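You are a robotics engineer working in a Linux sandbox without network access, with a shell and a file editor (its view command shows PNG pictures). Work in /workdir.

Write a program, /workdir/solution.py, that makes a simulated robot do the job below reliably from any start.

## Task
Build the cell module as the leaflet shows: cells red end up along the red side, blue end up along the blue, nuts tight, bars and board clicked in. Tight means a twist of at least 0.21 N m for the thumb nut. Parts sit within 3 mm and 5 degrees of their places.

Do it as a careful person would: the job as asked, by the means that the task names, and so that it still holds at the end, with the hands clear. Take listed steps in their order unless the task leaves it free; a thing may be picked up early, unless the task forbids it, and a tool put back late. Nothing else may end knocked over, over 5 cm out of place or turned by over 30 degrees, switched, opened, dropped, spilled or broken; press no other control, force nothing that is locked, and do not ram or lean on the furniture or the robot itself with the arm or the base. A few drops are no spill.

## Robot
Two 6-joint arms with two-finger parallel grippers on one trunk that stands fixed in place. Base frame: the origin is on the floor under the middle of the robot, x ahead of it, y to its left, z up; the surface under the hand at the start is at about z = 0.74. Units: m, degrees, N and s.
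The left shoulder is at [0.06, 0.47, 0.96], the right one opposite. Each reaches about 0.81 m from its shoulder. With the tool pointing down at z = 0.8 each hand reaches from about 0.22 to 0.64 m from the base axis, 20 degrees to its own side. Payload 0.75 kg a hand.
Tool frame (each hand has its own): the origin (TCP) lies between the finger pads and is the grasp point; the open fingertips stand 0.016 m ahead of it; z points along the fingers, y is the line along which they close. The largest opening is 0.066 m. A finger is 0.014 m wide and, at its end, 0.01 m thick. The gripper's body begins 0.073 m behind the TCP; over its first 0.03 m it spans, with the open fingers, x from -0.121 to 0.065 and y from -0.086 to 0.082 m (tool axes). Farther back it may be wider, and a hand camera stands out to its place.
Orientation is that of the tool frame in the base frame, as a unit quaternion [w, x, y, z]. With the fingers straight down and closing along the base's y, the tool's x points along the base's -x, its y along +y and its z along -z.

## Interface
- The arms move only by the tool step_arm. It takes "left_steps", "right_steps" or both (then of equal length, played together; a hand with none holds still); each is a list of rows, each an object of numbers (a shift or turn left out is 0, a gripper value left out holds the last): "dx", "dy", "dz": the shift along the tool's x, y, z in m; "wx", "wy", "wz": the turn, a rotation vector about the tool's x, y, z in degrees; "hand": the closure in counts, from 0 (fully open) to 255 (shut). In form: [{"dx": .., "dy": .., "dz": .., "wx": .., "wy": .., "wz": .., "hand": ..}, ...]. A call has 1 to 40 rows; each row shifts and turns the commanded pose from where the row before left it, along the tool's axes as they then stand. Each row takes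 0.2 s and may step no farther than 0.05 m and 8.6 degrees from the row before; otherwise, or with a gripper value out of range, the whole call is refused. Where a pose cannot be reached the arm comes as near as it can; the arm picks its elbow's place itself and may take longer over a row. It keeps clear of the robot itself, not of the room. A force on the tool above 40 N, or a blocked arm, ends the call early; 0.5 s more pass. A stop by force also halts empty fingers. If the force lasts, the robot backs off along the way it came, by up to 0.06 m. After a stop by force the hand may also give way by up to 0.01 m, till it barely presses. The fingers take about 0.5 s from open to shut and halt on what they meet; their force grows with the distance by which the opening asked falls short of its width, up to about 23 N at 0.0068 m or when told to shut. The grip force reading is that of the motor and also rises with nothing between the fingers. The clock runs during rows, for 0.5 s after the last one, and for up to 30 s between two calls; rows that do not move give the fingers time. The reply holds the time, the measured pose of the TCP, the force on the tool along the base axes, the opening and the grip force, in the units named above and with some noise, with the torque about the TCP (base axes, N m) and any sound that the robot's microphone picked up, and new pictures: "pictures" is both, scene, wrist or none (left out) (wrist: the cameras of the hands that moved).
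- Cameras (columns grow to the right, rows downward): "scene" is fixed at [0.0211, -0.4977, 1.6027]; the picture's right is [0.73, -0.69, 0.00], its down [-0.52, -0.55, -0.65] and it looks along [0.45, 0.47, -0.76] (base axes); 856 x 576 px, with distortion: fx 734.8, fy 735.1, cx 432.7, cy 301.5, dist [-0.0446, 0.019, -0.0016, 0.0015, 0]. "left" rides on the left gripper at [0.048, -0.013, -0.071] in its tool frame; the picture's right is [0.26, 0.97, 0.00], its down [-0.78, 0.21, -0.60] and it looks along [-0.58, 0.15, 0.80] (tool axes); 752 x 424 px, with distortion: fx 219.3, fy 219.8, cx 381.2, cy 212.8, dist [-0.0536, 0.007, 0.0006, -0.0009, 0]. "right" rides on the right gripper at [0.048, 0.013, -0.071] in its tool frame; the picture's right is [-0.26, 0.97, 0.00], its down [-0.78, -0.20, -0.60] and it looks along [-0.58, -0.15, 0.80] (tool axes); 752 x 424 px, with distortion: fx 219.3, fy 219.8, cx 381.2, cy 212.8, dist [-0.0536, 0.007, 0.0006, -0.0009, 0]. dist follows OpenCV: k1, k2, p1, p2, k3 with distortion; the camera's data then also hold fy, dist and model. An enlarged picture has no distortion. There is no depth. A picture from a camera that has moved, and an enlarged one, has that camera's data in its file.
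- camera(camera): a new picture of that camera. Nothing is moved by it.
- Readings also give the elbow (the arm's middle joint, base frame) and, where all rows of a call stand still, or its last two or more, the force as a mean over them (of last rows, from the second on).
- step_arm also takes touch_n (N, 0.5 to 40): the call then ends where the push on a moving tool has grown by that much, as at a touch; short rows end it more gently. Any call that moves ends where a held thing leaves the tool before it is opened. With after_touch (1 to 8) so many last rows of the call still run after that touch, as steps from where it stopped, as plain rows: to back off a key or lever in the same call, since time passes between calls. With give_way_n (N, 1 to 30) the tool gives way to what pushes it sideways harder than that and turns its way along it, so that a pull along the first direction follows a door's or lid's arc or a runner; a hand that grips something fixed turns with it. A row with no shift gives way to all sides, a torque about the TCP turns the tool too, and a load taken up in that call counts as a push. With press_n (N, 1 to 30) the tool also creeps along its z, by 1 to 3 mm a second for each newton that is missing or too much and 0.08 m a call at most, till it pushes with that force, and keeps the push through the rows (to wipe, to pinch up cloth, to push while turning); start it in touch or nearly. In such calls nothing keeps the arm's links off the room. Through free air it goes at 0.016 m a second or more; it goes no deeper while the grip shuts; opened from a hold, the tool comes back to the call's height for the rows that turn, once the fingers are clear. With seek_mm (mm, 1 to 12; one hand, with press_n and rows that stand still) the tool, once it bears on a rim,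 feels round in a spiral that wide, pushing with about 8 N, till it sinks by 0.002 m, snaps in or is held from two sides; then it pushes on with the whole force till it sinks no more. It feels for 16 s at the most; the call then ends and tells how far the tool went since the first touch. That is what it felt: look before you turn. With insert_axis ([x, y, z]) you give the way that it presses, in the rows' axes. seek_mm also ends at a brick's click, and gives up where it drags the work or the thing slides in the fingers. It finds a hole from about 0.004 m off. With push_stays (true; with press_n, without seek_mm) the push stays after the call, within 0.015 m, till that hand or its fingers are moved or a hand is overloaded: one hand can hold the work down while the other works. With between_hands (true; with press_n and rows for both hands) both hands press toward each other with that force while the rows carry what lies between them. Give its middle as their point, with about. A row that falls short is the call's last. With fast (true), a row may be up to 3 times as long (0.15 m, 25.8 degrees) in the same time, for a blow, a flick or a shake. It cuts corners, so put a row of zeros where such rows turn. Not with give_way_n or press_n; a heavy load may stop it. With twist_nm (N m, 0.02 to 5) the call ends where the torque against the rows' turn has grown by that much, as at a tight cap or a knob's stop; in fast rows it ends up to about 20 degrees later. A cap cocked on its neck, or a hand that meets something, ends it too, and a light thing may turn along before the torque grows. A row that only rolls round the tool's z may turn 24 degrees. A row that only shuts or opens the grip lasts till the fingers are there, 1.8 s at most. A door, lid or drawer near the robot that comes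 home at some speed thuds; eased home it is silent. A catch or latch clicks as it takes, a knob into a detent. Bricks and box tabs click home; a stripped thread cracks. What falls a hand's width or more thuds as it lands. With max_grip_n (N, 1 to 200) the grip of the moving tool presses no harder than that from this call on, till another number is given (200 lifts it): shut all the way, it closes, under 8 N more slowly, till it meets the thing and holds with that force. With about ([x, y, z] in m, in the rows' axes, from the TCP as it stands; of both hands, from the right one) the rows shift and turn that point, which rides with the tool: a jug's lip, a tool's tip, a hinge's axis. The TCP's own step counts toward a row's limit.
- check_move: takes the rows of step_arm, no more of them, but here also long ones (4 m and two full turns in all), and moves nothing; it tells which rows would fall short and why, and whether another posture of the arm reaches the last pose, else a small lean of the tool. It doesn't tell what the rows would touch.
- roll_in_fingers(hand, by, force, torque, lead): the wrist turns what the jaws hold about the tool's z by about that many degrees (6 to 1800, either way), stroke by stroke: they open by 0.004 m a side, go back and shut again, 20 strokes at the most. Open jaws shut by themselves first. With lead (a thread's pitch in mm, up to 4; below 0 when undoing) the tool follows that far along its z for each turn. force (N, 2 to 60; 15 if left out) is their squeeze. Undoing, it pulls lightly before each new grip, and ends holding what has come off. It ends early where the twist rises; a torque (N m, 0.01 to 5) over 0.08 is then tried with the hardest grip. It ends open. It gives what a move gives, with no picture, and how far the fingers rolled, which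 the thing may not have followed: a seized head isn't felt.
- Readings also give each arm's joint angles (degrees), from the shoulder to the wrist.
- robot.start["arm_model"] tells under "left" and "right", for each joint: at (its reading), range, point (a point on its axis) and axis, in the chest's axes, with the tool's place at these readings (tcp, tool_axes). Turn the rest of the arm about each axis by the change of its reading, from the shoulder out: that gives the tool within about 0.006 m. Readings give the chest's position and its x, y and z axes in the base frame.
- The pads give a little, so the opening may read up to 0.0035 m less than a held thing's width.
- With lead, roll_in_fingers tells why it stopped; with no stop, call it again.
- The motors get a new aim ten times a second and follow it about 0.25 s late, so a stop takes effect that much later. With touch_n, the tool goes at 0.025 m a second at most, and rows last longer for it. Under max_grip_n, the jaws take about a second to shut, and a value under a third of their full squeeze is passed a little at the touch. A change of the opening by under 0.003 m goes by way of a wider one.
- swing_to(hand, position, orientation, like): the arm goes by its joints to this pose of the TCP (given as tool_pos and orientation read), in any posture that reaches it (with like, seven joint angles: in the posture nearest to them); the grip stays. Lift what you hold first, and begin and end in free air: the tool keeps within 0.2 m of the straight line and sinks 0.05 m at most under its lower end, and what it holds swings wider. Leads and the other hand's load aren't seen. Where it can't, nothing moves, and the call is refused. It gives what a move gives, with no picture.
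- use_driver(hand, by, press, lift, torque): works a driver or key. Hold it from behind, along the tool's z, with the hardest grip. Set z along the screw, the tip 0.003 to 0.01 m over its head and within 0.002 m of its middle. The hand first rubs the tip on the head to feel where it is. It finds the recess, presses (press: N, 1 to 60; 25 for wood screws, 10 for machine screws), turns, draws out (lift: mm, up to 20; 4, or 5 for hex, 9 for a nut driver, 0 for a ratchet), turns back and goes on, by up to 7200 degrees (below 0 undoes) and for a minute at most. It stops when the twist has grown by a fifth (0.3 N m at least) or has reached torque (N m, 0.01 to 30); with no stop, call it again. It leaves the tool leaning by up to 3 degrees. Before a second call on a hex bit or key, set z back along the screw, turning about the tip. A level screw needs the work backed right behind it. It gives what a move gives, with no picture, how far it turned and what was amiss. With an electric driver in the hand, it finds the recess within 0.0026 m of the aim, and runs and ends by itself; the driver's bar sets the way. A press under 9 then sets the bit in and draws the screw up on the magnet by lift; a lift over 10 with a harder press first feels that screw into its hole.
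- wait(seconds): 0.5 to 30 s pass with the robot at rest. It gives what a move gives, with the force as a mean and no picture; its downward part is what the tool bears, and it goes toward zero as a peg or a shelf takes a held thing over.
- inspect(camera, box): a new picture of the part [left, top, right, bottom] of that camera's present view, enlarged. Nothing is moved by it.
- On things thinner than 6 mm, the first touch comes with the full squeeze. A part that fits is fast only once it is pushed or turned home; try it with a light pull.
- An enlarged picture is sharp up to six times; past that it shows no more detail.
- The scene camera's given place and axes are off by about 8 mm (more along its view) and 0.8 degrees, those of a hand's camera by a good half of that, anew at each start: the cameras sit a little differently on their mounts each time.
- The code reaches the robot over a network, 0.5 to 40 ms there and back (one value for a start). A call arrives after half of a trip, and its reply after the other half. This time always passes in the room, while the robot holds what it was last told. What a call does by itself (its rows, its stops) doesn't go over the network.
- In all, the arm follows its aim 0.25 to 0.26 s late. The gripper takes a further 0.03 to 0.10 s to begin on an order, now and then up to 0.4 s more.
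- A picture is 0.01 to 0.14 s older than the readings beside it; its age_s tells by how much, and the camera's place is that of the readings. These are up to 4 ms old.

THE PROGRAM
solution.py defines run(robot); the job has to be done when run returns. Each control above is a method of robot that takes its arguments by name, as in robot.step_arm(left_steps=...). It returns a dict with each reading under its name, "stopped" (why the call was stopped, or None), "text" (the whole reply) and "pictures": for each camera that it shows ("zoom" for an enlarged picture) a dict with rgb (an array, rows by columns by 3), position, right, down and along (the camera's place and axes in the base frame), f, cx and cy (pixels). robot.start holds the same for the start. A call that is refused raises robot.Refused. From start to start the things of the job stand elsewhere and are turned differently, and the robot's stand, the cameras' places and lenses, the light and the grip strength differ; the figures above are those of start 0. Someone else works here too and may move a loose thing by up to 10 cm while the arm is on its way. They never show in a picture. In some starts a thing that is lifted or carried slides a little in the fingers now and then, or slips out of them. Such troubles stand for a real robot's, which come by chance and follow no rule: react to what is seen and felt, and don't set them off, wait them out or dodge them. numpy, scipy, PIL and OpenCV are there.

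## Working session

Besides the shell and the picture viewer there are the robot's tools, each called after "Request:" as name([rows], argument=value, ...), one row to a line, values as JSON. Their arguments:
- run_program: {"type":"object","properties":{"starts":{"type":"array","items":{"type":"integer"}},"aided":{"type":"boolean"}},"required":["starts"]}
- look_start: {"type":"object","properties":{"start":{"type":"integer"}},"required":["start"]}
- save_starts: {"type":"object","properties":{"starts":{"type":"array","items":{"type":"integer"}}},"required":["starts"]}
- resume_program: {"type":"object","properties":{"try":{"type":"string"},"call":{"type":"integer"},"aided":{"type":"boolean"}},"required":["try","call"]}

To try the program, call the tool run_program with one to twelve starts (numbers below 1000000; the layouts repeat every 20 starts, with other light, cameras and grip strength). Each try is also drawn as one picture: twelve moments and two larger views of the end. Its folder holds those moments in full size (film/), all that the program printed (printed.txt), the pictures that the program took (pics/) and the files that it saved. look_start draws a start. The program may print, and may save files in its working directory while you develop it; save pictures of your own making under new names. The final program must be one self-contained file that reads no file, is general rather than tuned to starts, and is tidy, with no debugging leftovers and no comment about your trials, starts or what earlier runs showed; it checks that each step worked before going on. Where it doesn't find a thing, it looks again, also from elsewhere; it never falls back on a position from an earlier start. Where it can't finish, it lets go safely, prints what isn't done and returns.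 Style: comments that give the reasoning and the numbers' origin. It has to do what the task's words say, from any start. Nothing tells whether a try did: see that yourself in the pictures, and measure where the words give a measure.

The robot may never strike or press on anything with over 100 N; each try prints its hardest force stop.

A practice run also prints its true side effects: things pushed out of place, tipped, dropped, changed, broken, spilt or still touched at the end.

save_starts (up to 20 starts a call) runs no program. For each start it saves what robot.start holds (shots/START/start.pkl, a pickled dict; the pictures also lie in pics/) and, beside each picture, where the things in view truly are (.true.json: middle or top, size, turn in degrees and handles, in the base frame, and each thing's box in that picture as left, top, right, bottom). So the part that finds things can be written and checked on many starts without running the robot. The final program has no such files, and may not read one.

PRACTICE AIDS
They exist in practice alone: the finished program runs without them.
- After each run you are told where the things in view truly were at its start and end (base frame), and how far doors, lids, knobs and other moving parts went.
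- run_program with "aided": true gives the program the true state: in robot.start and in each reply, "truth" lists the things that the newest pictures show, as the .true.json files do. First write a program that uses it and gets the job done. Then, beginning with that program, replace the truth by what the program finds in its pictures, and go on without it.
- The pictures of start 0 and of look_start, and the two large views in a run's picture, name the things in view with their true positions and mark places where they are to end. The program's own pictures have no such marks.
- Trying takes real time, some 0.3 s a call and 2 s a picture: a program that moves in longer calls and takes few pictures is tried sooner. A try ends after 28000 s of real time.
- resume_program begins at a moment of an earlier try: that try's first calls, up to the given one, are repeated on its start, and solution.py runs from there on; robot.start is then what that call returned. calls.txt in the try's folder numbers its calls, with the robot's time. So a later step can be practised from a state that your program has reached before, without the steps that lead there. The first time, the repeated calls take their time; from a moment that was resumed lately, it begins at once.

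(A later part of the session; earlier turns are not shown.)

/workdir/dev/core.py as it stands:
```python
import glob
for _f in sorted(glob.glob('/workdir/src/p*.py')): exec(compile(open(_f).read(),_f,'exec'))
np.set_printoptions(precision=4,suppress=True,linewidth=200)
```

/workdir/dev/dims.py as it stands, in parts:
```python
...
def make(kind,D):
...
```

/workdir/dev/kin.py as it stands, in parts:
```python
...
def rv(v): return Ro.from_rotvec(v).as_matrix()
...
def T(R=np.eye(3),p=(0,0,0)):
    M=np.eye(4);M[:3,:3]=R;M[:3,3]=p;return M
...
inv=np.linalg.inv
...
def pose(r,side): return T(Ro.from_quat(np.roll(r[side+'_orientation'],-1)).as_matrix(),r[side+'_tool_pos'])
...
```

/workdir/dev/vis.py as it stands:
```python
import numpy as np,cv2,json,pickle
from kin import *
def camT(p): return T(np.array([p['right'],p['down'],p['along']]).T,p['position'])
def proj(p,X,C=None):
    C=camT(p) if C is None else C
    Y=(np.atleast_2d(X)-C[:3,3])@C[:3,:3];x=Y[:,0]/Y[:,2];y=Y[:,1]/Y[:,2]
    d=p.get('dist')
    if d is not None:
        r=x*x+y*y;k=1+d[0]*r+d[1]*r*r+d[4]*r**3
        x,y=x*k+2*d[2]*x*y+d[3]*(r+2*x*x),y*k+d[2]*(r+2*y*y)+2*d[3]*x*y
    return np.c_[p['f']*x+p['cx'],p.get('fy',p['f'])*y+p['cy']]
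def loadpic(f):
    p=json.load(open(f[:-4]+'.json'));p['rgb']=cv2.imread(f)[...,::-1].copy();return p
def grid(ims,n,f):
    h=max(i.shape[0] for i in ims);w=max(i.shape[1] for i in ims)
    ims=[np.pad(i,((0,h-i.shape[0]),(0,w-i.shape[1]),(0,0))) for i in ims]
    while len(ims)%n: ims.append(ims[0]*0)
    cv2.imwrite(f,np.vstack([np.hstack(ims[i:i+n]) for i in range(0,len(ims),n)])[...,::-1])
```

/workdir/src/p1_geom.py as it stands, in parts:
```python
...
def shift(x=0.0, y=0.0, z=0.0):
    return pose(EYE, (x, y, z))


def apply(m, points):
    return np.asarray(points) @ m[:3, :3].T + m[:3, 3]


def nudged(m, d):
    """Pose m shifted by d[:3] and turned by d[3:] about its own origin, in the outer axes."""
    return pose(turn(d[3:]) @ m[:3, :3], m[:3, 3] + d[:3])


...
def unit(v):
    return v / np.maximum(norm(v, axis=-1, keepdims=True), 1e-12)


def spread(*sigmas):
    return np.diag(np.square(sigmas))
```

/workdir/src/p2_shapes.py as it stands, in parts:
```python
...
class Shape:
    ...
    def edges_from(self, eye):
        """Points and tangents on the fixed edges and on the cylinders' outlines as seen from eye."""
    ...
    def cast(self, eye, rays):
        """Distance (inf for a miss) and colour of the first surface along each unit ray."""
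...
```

View /workdir/v/a.png

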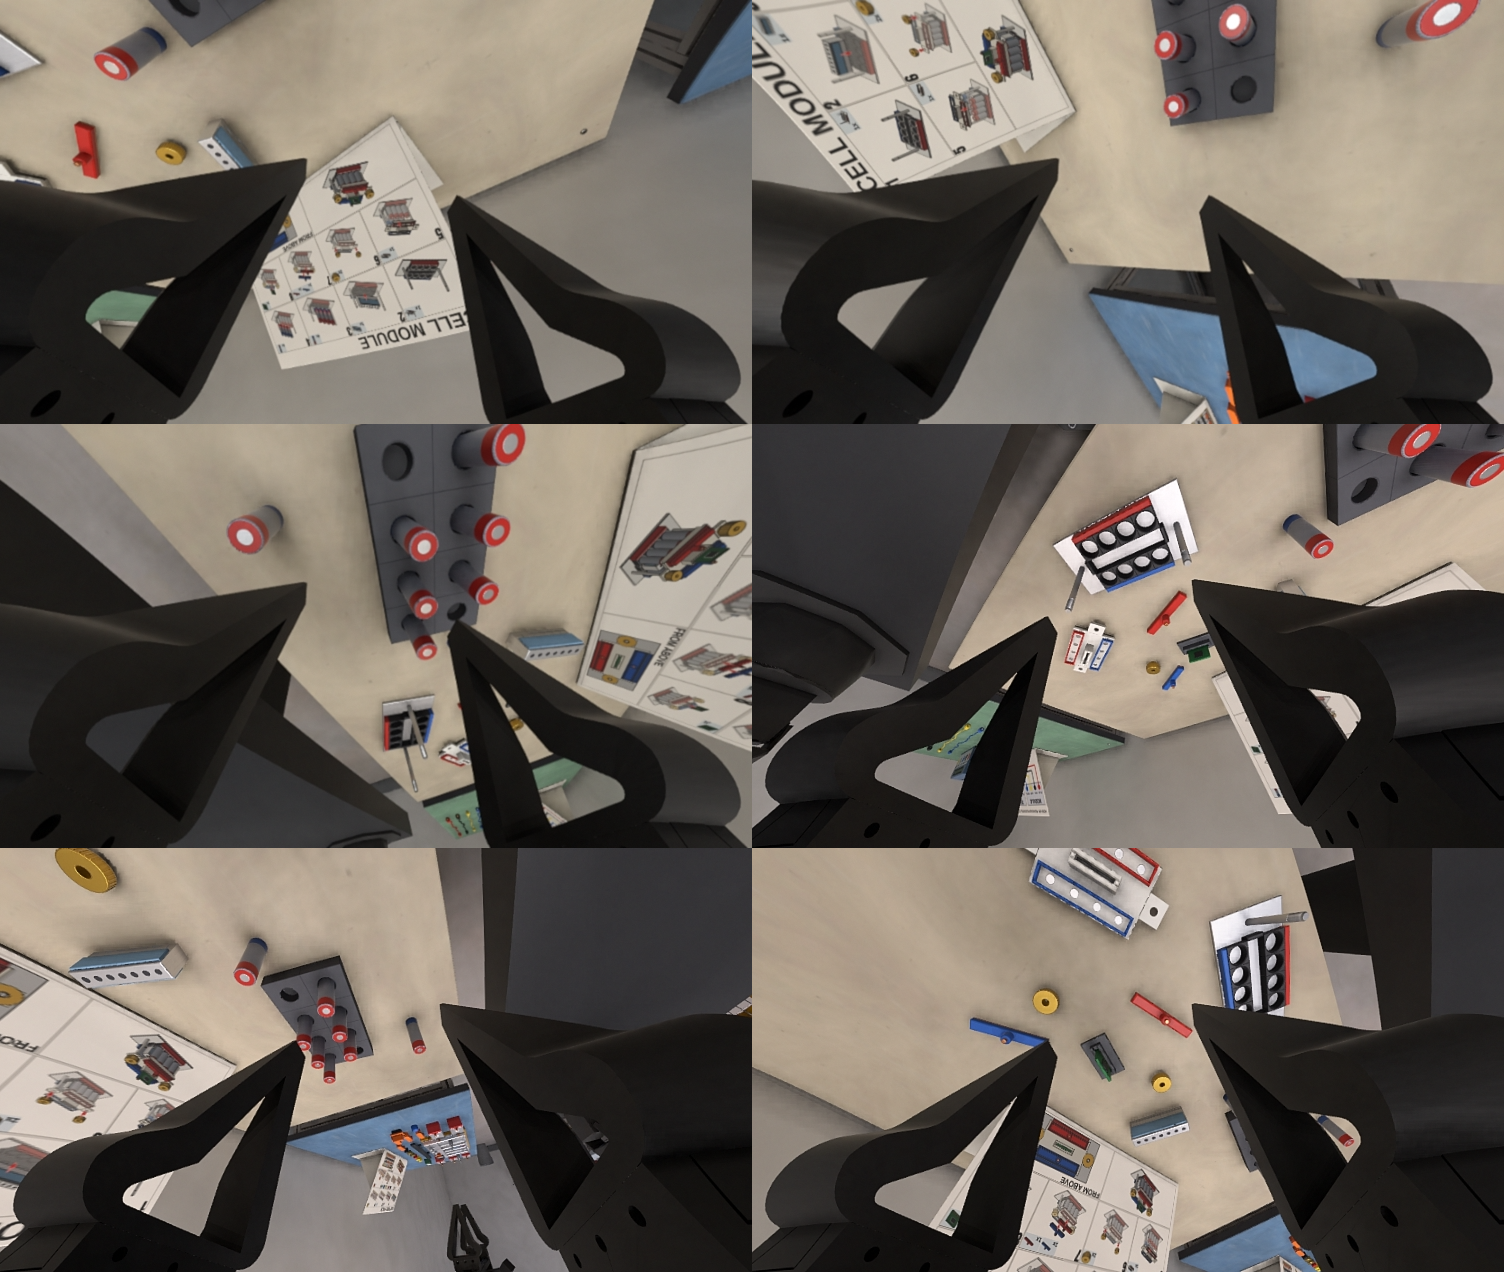

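```bash
cd /workdir; cat > dev/fing.py <<'E'
import sys;sys.path.insert(0,'dev')
from vis import *
import kin
from scipy.optimize import least_squares
from scipy.ndimage import map_coordinates
data=[]
for i in (1,4,9,12):
    L=pickle.load(open(f'runs/005_start{i}/log.pkl','rb'))
    for e in L:
        if e['tag'][:4]=='fing' and e['tag']!='fing255':
            s=e['side'];X=inv(kin.pose(e['read'],s))@camT(e['pic']);data.append((f'{i}{s}',e['pic'],X,e['read'][s+'_grip_width']))
cams=sorted({d[0] for d in data})
def lines(g,op):
    w,a,t,b,y0,a2,c=g;out=[]
    s=np.linspace(.002,.032,16)
    for k in(-1,1):
        y=op/2+y0
        out.append((np.c_[-(w+a*s),k*(y+c*s),.016-s],[-1,-k,0]))
        out.append((np.c_[w+a2*s,k*(y+t+b*s),.016-s],[1,k,.5]))
        u=np.linspace(-.7,.7,8)*w
        out.append((np.c_[u,k*y+0*u,.016+0*u],[0,-k,.3]))
    return out
def nud(X,d): return T(rv(d[3:])@X[:3,:3],X[:3,3]+d[:3])
g=np.array([.0045,.3,.001,.45,0,.3,0]);D={c:np.zeros(6) for c in cams}
for R in (40,25,12,6,4,3):
    obs=[]
    for c,p,X,op in data:
        im=cv2.GaussianBlur(p['rgb'].astype(np.float32).mean(2),(0,0),.7);C=nud(X,D[c]);o=[]
        for P,out in lines(g,op):
            u=proj(p,P,C);t=u[-1]-u[0];t/=np.linalg.norm(t);n=np.array([t[1],-t[0]]);n*=np.sign(n@(proj(p,P[0]+np.array(out)*1e-3,C)[0]-u[0]))
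            ts=np.arange(-R-3,R+4);q=u[:,None]+ts[:,None]*n;pr=map_coordinates(im,[q[...,1],q[...,0]],order=1,mode='nearest')
            sc=(pr[:,6:]-pr[:,:-6])*(pr[:,:-6]<55);k=sc.argmax(1);ok=sc.max(1)>45;m=[]
            for j in range(len(u)):
                gr=np.diff(pr[j,k[j]:k[j]+7]).clip(0)**2;m.append(u[j]+n*(ts[k[j]]+(gr@(np.arange(6)+.5))/(gr.sum()+1e-9)))
            o.append((np.array(m),ok))
        obs.append(o)
    def res(x):
        r=[]
        for (c,p,X,op),o in zip(data,obs):
            j=cams.index(c);C=nud(X,x[7+6*j:13+6*j])
            for (P,_),(m,ok) in zip(lines(x[:7],op),o):
                u=proj(p,P[[0,-1]],C);t=u[-1]-u[0];t/=np.linalg.norm(t);r.append(((m-u[0])@[t[1],-t[0]])[ok])
        r=np.concatenate(r);sg=max(R/6,.4);r=np.sign(r)*np.sqrt(np.log1p((r/sg)**2))
        return np.r_[r,(x[7:].reshape(-1,6)/[.004,.004,.004,.007,.007,.007]).ravel(),(x[:7]-[.0045,.3,.001,.45,0,.3,0])/np.array([.002,.1,.001,.1,.0003,.1,.003])*(R/3),(x[1]-x[5])*300]
    s=least_squares(res,np.r_[g,np.concatenate([D[c] for c in cams])],x_scale=.001,max_nfev=15);g=s.x[:7];D={c:s.x[7+6*j:13+6*j] for j,c in enumerate(cams)}
    print(R,g,len(s.fun),np.median(abs(s.fun)))
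for c in cams:
    X=nud([d for d in data if d[0]==c][0][2],D[c]);print(c,D[c][:3]*1e3,np.degrees(D[c][3:]),X[:3,3]*1e3)
ims=[]
for c,p,X,op in data[6:12]:
    im=p['rgb'].copy()
    for P,_ in lines(g,op):
        for u in proj(p,P,nud(X,D[c])): cv2.circle(im,tuple(int(v) for v in u.round()),1,(0,255,0),-1)
    ims.append(im)
grid(ims,2,'v/a.png');pickle.dump((g,D),open('dev/fing.pkl','wb'))
E
python3 dev/fing.py
```

```text
40 [0.0041 0.2569 0.001  0.4249 0.     0.2534 0.0001] 1636 0.31899118848675745
25 [0.0043 0.2259 0.001  0.4067 0.     0.2245 0.0004] 1583 0.24218754727868233
12 [0.0048 0.2016 0.0007 0.4083 0.0002 0.2052 0.0028] 1549 0.3154641605346926
6 [0.0052 0.1966 0.0005 0.4051 0.0002 0.2024 0.0158] 1514 0.4102329156121996
4 [0.0052 0.218  0.0009 0.3915 0.0002 0.2172 0.0346] 1513 0.4613131344558276
3 [0.0051 0.2438 0.0014 0.3872 0.0002 0.233  0.053 ] 1531 0.5305443488398478
12left [-1.568  -0.0373  3.5061] [ 0.2823 -0.5066 -0.2527] [ 47.321  -12.8536 -67.6331]
12right [-2.9376  4.3749 -0.7588] [-1.1395 -0.5956 -0.0028] [ 46.2409  16.9961 -70.7834]
1left [-1.9441  2.8379  4.5718] [ 0.922  -0.8858  0.4114] [ 45.6764 -10.446  -66.6799]
1right [-2.4534  0.2929 -0.0652] [-0.856  -0.8418 -0.3954] [ 44.9659  12.2263 -70.2673]
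4left [ 1.4787 -0.8907 -5.9627] [ 1.4368 -1.0599  0.4804] [ 48.451  -13.     -77.1235]
4right [ 3.3165 -2.0082 -7.112 ] [-0.3277 -0.8927 -0.1581] [ 50.0519  11.5135 -76.8901]
9left [ 1.6217  0.0451 -0.3701] [ 0.8519 -0.7373 -0.0213] [ 48.8995 -13.1803 -71.4628]
9right [-1.2993 -2.7285 -3.1488] [-1.0743 -0.7397 -0.5477] [ 45.7894   9.3805 -73.2825]
```

View /workdir/v/a.png

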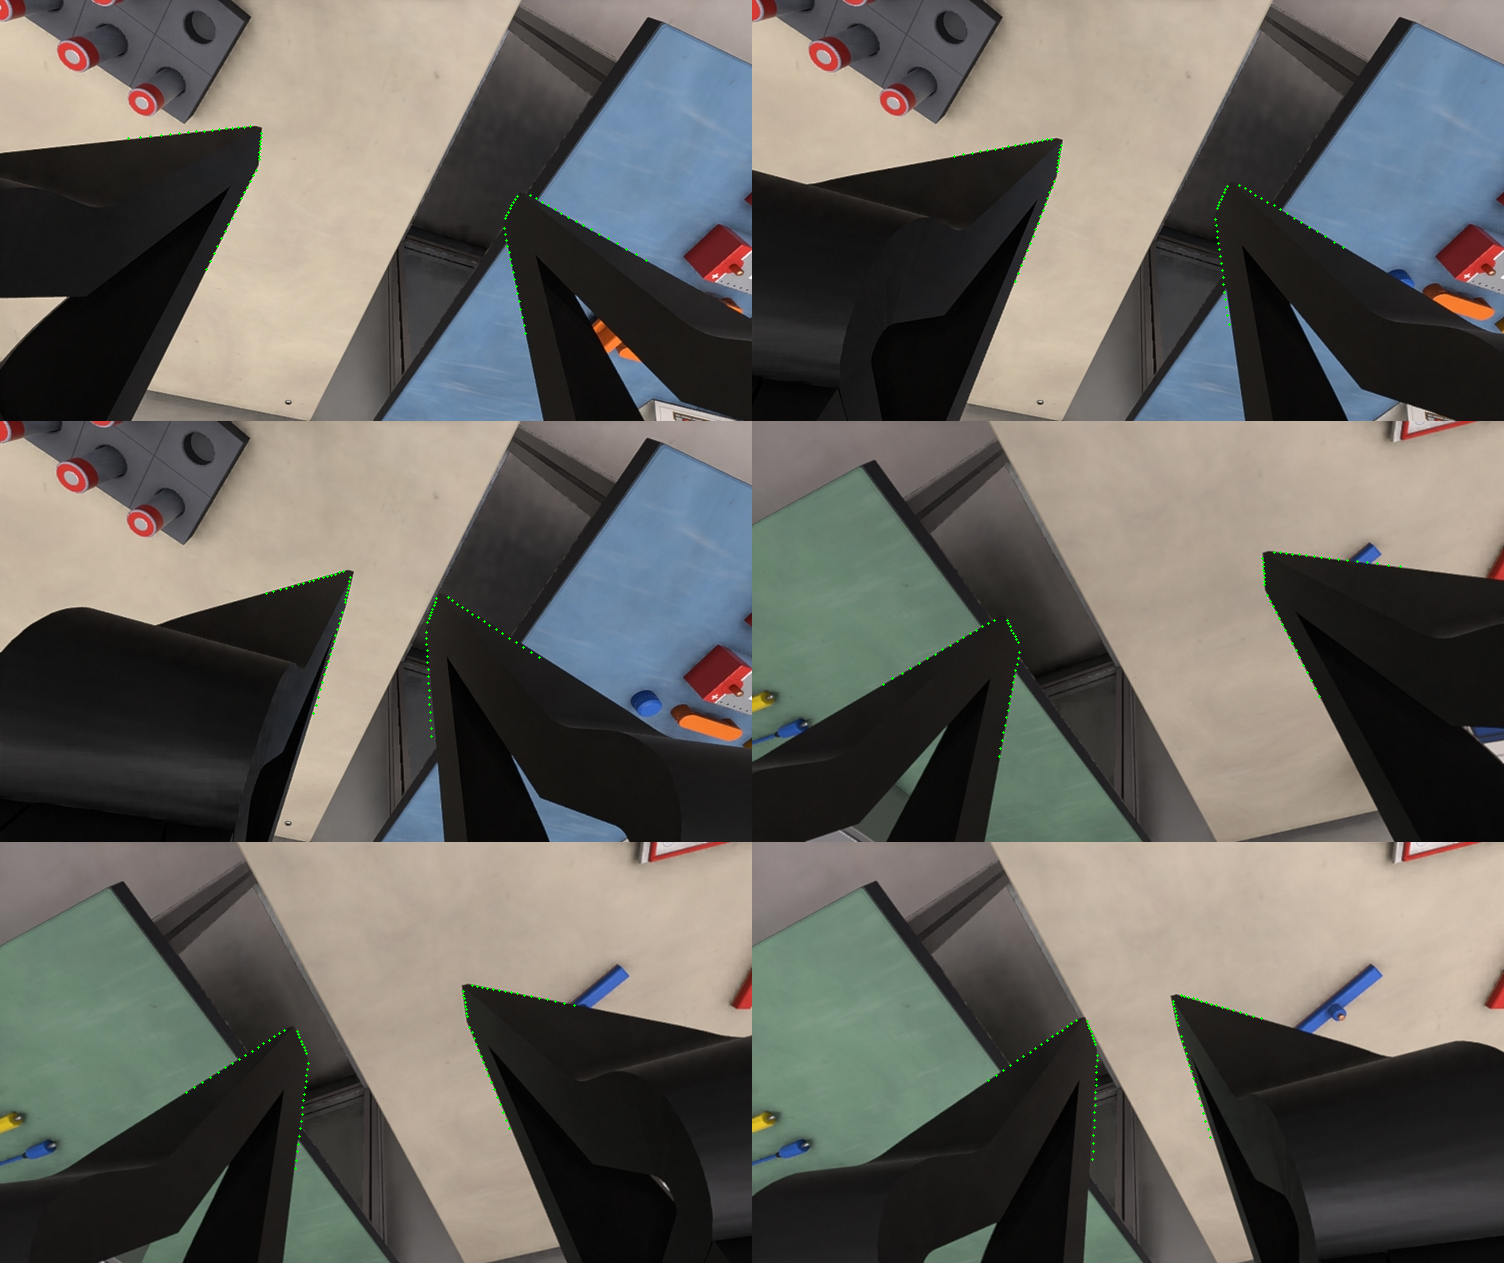

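```bash
cd /workdir; cat > src/p3_view.py <<'E'


# ---------------------------------------------------------------- pictures

# Each colour as a mean and a spread of (log red/green, log blue/green, log brightness), all taken
# against the bare table in the same picture, which cancels exposure and colour cast.
LOOKS = np.array([
    [0.00, 0.00, -0.10, 0.05, 0.06, 0.22],   # WOOD
    [1.10, 0.08, -0.60, 0.35, 0.15, 0.35],   # RED
    [-0.50, 0.75, -0.45, 0.22, 0.22, 0.40],  # BLUE
    [0.15, -0.75, -0.35, 0.12, 0.25, 0.35],  # GOLD
    [-0.85, -0.35, -0.90, 0.30, 0.20, 0.35],  # GREEN
    [-0.38, 0.35, -0.25, 0.12, 0.10, 0.30],  # PAD
    [-0.06, 0.14, -1.45, 0.12, 0.14, 0.35],  # BLACK
    [-0.09, 0.22, -0.85, 0.08, 0.10, 0.25],  # SLATE
    [-0.08, 0.18, -0.50, 0.07, 0.09, 0.28],  # GREY
    [-0.07, 0.16, 0.00, 0.07, 0.10, 0.40],   # METAL
    [-0.06, 0.11, 0.10, 0.06, 0.07, 0.22],   # WHITE
    [0.38, -0.30, -0.30, 0.20, 0.20, 0.40],  # COPPER
    [-0.08, 0.18, -0.95, 0.10, 0.12, 0.30],  # DOT
    [0.00, 0.00, 0.00, 1.00, 1.00, 1.00],    # HIDDEN: shaded recesses, never matched
], np.float32)
_CONTRAST = norm((LOOKS[:, None, :3] - LOOKS[:, :3]) / np.hypot(LOOKS[:, None, 3:], LOOKS[:, 3:]), axis=2)
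DISTINCT = _CONTRAST > 1.3
DISTINCT[HIDDEN] = DISTINCT[:, HIDDEN] = False


def features(rgb):
    logs = np.log(np.maximum(rgb, 0) + 0.06)
    return np.stack([logs[..., 0] - logs[..., 1], logs[..., 2] - logs[..., 1],
                     np.log(np.maximum(rgb.mean(-1), 0) + 0.06) - 0.058], -1)


def likeness(feats, colours):
    """1 for a pixel that looks just like the colour, 0.5 at about three spreads from it."""
    look = LOOKS[colours]
    d2 = np.square((feats - look[..., :3]) / look[..., 3:]).sum(-1)
    return 1 / (1 + np.square(d2 / 9))


class View:
    """One picture as a pinhole camera. Its pose starts as the given one and is then fitted."""

    def __init__(self, picture):
        self.f, self.centre = picture["f"], np.array([picture["cx"], picture["cy"]])
        self.given = pose(np.array([picture[k] for k in ("right", "down", "along")]).T, picture["position"])
        self.given[:3, :3] = Rotation.from_matrix(self.given[:3, :3]).as_matrix()
        self.pose = self.given.copy()
        self.rgb = np.asarray(picture["rgb"])
        self.size = np.array(self.rgb.shape[1::-1])
        self.free = np.ones(self.rgb.shape[:2], np.uint8)
        if picture.get("dist") is not None:
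            k = np.array([[self.f, 0, self.centre[0]], [0, self.f, self.centre[1]], [0, 0, 1]])
            lens = k * [[1], [1], [1]]
            lens[1, 1] = picture["fy"]
            maps = cv2.initUndistortRectifyMap(lens, np.asarray(picture["dist"], float), None, k,
                                               tuple(self.size), cv2.CV_32FC1)
            self.rgb = cv2.remap(self.rgb, *maps, cv2.INTER_CUBIC)
        self.wood = np.array([190, 172, 145], np.float32)

    def project(self, points):
        local = (np.asarray(points) - self.pose[:3, 3]) @ self.pose[:3, :3]
        return self.centre + self.f * local[..., :2] / np.maximum(local[..., 2:], 5 * MM)

    def rays(self, pixels):
        flat = (np.asarray(pixels) - self.centre) / self.f
        return unit(np.concatenate([flat, np.ones(flat.shape[:-1] + (1,))], -1) @ self.pose[:3, :3].T)

    def onto(self, pixels, height):
        rays = self.rays(pixels)
        return self.pose[:3, 3] + rays * (height - self.pose[2, 3]) / np.minimum(rays[..., 2:], -1e-3)

    def shows(self, pixels):
        at = np.clip(np.rint(pixels), 0, self.size - 1).astype(int)
        inside = ((pixels > 2) & (pixels < self.size - 3)).all(-1)
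        return inside & (self.free[at[..., 1], at[..., 0]] > 0)

    def colours(self, pixels):
        """Colours at a 2-D array of pixels, relative to the table's."""
        at = np.ascontiguousarray(pixels, np.float32)
        return cv2.remap(self.rgb, at, None, cv2.INTER_LINEAR, borderMode=cv2.BORDER_REPLICATE) / self.wood

    def mask(self, points):
        """Rule out the pixels behind the convex hull of these points."""
        pixels = np.clip(self.project(points), -2e4, 2e4)
        cv2.fillConvexPoly(self.free, cv2.convexHull(np.rint(pixels).astype(np.int32)), 0)

    def balance(self, fallback):
        """Take the table's colour from the warm, bright pixels that look at the work area."""
        grid = np.stack(np.meshgrid(*(np.arange(4, n - 4, 6) for n in self.size)), -1).reshape(-1, 2)
        spot = self.onto(grid, TABLE)
        keep = self.shows(grid) & (np.abs(spot[:, :2] - [0.46, -0.05]) < [0.22, 0.55]).all(1)
        rgb = self.rgb[grid[keep, 1], grid[keep, 0]].astype(np.float32) + 1
        red, blue = rgb[:, 0] / rgb[:, 1], rgb[:, 2] / rgb[:, 1]
        rgb = rgb[(red > 0.98) & (red < 1.3) & (blue > 0.65) & (blue < 0.96) & (rgb[:, 1] > 70)]
        enough = len(rgb) > 150
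        self.wood = np.median(rgb[rgb[:, 1] >= np.percentile(rgb[:, 1], 40)], 0) if enough else fallback
        return self.wood


class Part:
    """A thing with a shape, a pose on the map, and the covariance of a nudge to that pose."""

    def __init__(self, kind, where, doubt):
        self.kind, self.shape, self.pose, self.doubt = kind, SHAPES[kind], where, doubt
        self.carrier = None

    @property
    def middle(self):
        return apply(self.pose, self.shape.middle)


def first_hits(parts, eye, rays):
    """Distance and colour of what each ray meets first; the table is taken to lie behind all."""
    depth, colour = np.full(len(rays), np.inf), np.full(len(rays), WOOD)
    for part in parts:
        to = part.middle - eye
        k = np.flatnonzero(norm(np.cross(rays, to), axis=1) < part.shape.radius)
        if len(k):
            d, c = part.shape.cast(apply(inv(part.pose), eye), rays[k] @ part.pose[:3, :3])
            nearer = d < depth[k]
            depth[k[nearer]], colour[k[nearer]] = d[nearer], c[nearer]
    return depth, colour


class Outline:
    """The visible edges of one part that have a clearly different colour on either side."""

    def __init__(self, view, part, parts):
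        self.view, self.part = view, part
        eye = view.pose[:3, 3]
        points, tangents = part.shape.edges_from(apply(inv(part.pose), eye))
        world = apply(part.pose, points)
        pixels = view.project(world)
        ahead = (world - eye) @ view.pose[:3, 2] > 0.02
        k = np.flatnonzero(view.shows(pixels) & ahead)
        depth = first_hits(parts, eye, unit(world[k] - eye))[0]
        k = k[depth > norm(world[k] - eye, axis=1) - 0.6 * MM]
        along = unit(view.project(world[k] + 0.1 * MM * tangents[k] @ part.pose[:3, :3].T) - pixels[k])
        normals = np.c_[along[:, 1], -along[:, 0]]
        probes = pixels[k, None] + np.array([-2.6, -0.5, 0.5, 2.6])[:, None] * normals[:, None]
        seen = first_hits(parts, eye, view.rays(probes.reshape(-1, 2)))[1].reshape(-1, 4)
        good = (seen[:, 0] == seen[:, 1]) & (seen[:, 2] == seen[:, 3]) & DISTINCT[seen[:, 1], seen[:, 2]]
        self.index, self.points, self.normals = k[good], points[k[good]], normals[good]
        self.colours = seen[good, 1:3]
        self.found, self.weights = pixels[k[good]], np.zeros(good.sum())

    def match(self, reach):
        """Seek each edge along its normal, up to reach pixels from where it should lie."""
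        view, n = self.view, len(self.points)
        if not n:
            return
        pixels = view.project(apply(self.part.pose, self.points))
        steps = np.arange(-reach - 3, reach + 4)
        line = pixels[:, None] + steps[:, None] * self.normals[:, None]
        along = self.normals[:, None, ::-1] * [0.7, -0.7]
        rgb = (view.colours(line + along) + view.colours(line - along)) / 2
        before, after = features((rgb[:, :-6] + rgb[:, 1:-5]) / 2), features((rgb[:, 5:-1] + rgb[:, 6:]) / 2)
        a, b = self.colours[:, :1], self.colours[:, 1:]
        # What should be table may as well be floor, shadow or an arm, so it need not look like wood.
        fits = (np.maximum(likeness(before, a), 0.4 * (a == WOOD))
                * np.maximum(likeness(after, b), 0.4 * (b == WOOD)))
        scale = np.hypot(LOOKS[a, 3:], LOOKS[b, 3:])
        wanted = (LOOKS[b, :3] - LOOKS[a, :3]) / scale
        change = ((after - before) / scale * wanted).sum(-1) / np.square(wanted).sum(-1)
        steep = norm(rgb[:, 4:-2] - rgb[:, 2:-4], axis=2)
        score = fits * np.clip(change / 0.7, 0, 1) * np.minimum(steep / 0.12, 1) * view.shows(line[:, 3:-3])
        best = (score * (1 + 0.3 * np.sqrt(steep)) / (1 + 0.5 * np.square(steps[3:-3] / reach))).argmax(1)
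        rows = np.arange(n)
        near = rgb[rows[:, None], best[:, None] + np.arange(7)]
        slope = np.square(np.maximum((np.diff(near, axis=1) * (near[:, 5:6] - near[:, 1:2])).sum(-1), 0))
        offset = steps[best] + slope @ (np.arange(6) + 0.5) / (slope.sum(1) + 1e-12)
        self.found = pixels + offset[:, None] * self.normals
        self.weights = np.where(score[rows, best] > 0.2, score[rows, best], 0)

    def misses(self):
        """Pixel error of each edge, with its derivatives by a nudge of the camera and of the part."""
        view = self.view
        world = apply(self.part.pose, self.points)
        pixels = view.project(world)
        depth = (world - view.pose[:3, 3]) @ view.pose[:3, 2]
        slant = ((pixels - view.centre) * self.normals).sum(1)
        grad = np.c_[view.f * self.normals, -slant] @ view.pose[:3, :3].T / depth[:, None]
        return (((self.found - pixels) * self.normals).sum(1),
                -np.c_[grad, np.cross(world - view.pose[:3, 3], grad)],
                np.c_[grad, np.cross(world - self.part.pose[:3, 3], grad)])

    def agreement(self):
        """The share of the edges that were found within 1.5 pixels."""
        return np.mean((self.weights > 0) & (np.abs(self.misses()[0]) < 1.5)) if len(self.points) else 0.0


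def root(covariance):
    values, vectors = np.linalg.eigh(covariance)
    return vectors * np.sqrt(np.maximum(values, 0))


def fit(view, doubt, parts, others=(), reaches=(10, 5, 3, 2)):
    """Move the camera and the parts, each within its doubt, till their edges lie on the picture's.

    A part with a carrier moves with the camera. Returns the outlines, the covariance left for the
    camera and that left for each part."""
    bodies = [view] + list(parts)
    starts = [b.pose.copy() for b in bodies]
    roots = [root(doubt)] + [root(p.doubt) for p in parts]
    x = np.zeros(6 * len(bodies))
    outlines, normal = [], np.eye(len(x))
    for stage, reach in enumerate(reaches):
        if stage in (0, max(len(reaches) - 2, 0)):
            outlines = [Outline(view, p, list(parts) + list(others)) for p in parts]
        for outline in outlines:
            outline.match(reach)
        for width in (0.6 * reach, 0.35 * reach, 0.25 * reach):
            normal, pull = np.eye(len(x)), -x
            for i, outline in enumerate(outlines, 1):
                if outline.weights.sum() < 4:
                    continue
                miss, by_camera, by_part = outline.misses()
                w = outline.weights / (1 + np.square(miss / max(width, 0.6)))
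                # Neighbouring edge points err alike, so a part counts as 40 points at most.
                w *= min(1, 40 / outline.weights.sum()) / max(0.15 * reach, 0.45) ** 2
                jac = np.c_[by_camera @ roots[0] * (outline.part.carrier is None), by_part @ roots[i]]
                k = np.r_[0:6, 6 * i:6 * i + 6]
                normal[np.ix_(k, k)] += jac.T @ (jac * w[:, None])
                pull[k] += jac.T @ (w * miss)
            x += np.linalg.solve(normal, pull)
            for i, body in enumerate(bodies):
                body.pose = nudged(starts[i], roots[i] @ x[6 * i:6 * i + 6])
                if i and body.carrier is not None:
                    body.pose = view.pose @ inv(starts[0]) @ body.pose
    left = inv(normal)
    doubts = [r @ left[6 * i:6 * i + 6, 6 * i:6 * i + 6] @ r.T for i, r in enumerate(roots)]
    return outlines, doubts[0], doubts[1:]
E
cat > dev/tv.py <<'E'
import sys;sys.path.insert(0,'/workdir/dev')
import pickle,json,time,copy
import core,dims
from core import *
from vis import grid,loadpic
import kin
def setshapes(D): core.SHAPES={k:dims.make(k,D) for k in['holder','top','strip','nut','redbar','bluebar','board','stand','cell','rack']}
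if not hasattr(core,'SHAPES'): setshapes(dims.D0)
NAME={'black cell holder':'holder','round cell':'cell','cooling strip':'strip','white top holder':'top','thumb nut':'nut','red collector bar':'redbar','blue collector bar':'bluebar','green monitor board':'board','cell rack':'rack'}
def truth(i,sig=.0004,sy=.3):
    Th=json.load(open(f'/workdir/shots/{i%20}/pics/000_scene.true.json'))['things'];P=[]
    for t in Th:
        k=NAME.get(t['name'])
        if k: P.append(Part(k,pose(rz(t['yaw']*DEG),[*t['centre'][:2],t['foot_top_z'][0]]),spread(sig,sig,0,0,0,0 if k in('cell','nut') else sy*DEG)))
        if k=='board': P.append(Part('stand',P[-1].pose@shift(0,0,-.006),spread(.002,.002,0,0,0,2*DEG)))
    r=[p for p in P if p.kind=='cell' and p.pose[2,3]>.743]
    R=r[0].pose[:3,:3];u=np.array([p.pose[:3,3] for p in r])@R
    if not any(p.kind=='rack' for p in P):
        x=u[:,0].min()+.075 if np.ptp(u[:,0])>.14 else u[:,0].min()+(.075 if np.ptp(u[:,0])>.09 else .025)
        P.append(Part('rack',pose(R,R@[x,u[:,1].min()+.0275,.74]),spread(.001,.001,0,0,0,.5*DEG)))
    return P
def draw(view,outs,scale=1):
    im=view.rgb.copy();im[view.free==0]=im[view.free==0]//2+(60,0,0)
    if scale!=1: im=cv2.resize(im,None,fx=scale,fy=scale,interpolation=cv2.INTER_CUBIC)
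    for o in outs:
        if not len(o.points): continue
        m=o.misses()[0];u=(view.project(apply(o.part.pose,o.points))+.5)*scale-.5
        for p,w,e in zip(u,o.weights,m): cv2.circle(im,(int(p[0]*16),int(p[1]*16)),12,(0,255,0) if w>0 and abs(e)<1.5 else (255,255,0) if w>0 else (255,0,255),-1,cv2.LINE_AA,4)
    return im
E
cat > dev/t1.py <<'E'
from tv import *
ims=[]
for i,k in((12,'black cell holder'),(12,'white top holder'),(1,'cooling strip'),(1,'round cell')):
    L=pickle.load(open(f'runs/005_start{i}/log.pkl','rb'));P={e['tag']:e['pic'] for e in L};parts=truth(i)
    v=View(P['scene']);v.balance(v.wood);t=time.time()
    o,c,_=fit(v,spread(.015,.015,.015,.014,.014,.014),parts,reaches=(14,8,5,3,2));print(time.time()-t,gap(v.pose,v.given),[f'{x.part.kind}{x.agreement():.2f}' for x in o])
    z=View(P[k]);z.pose=v.pose;z.balance(v.wood)
    o,c,_=fit(z,c*4,parts,reaches=(6,4,3,3));ims.append(draw(z,o))
grid(ims,2,'v/a.png')
E
python3 dev/t1.py
```

```text
1.0427725315093994 [-0.0009  0.0158  0.0028  0.0088  0.0015  0.0001] ['holder0.85', 'cell0.97', 'cell0.98', 'cell1.00', 'cell0.90', 'cell0.96', 'cell0.97', 'cell0.96', 'cell0.92', 'strip0.33', 'top0.86', 'nut0.97', 'redbar0.93', 'nut0.97', 'bluebar0.21', 'board0.76', 'stand0.93', 'rack0.99']
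0.9574506282806396 [-0.0009  0.0158  0.0028  0.0088  0.0015  0.0001] ['holder0.85', 'cell0.97', 'cell0.98', 'cell1.00', 'cell0.90', 'cell0.96', 'cell0.97', 'cell0.96', 'cell0.92', 'strip0.33', 'top0.86', 'nut0.97', 'redbar0.93', 'nut0.97', 'bluebar0.21', 'board0.76', 'stand0.93', 'rack0.99']
0.7858846187591553 [-0.0035  0.0037 -0.0196 -0.0056 -0.0144 -0.0026] ['holder0.00', 'cell0.56', 'cell0.00', 'cell0.00', 'cell0.00', 'cell0.93', 'cell0.53', 'cell0.90', 'cell0.02', 'strip0.02', 'top0.01', 'nut0.89', 'redbar0.70', 'nut0.00', 'bluebar0.84', 'board0.97', 'stand0.93', 'rack0.43']
0.8064846992492676 [-0.0035  0.0037 -0.0196 -0.0056 -0.0144 -0.0026] ['holder0.00', 'cell0.56', 'cell0.00', 'cell0.00', 'cell0.00', 'cell0.93', 'cell0.53', 'cell0.90', 'cell0.02', 'strip0.02', 'top0.01', 'nut0.89', 'redbar0.70', 'nut0.00', 'bluebar0.84', 'board0.97', 'stand0.93', 'rack0.43']
```

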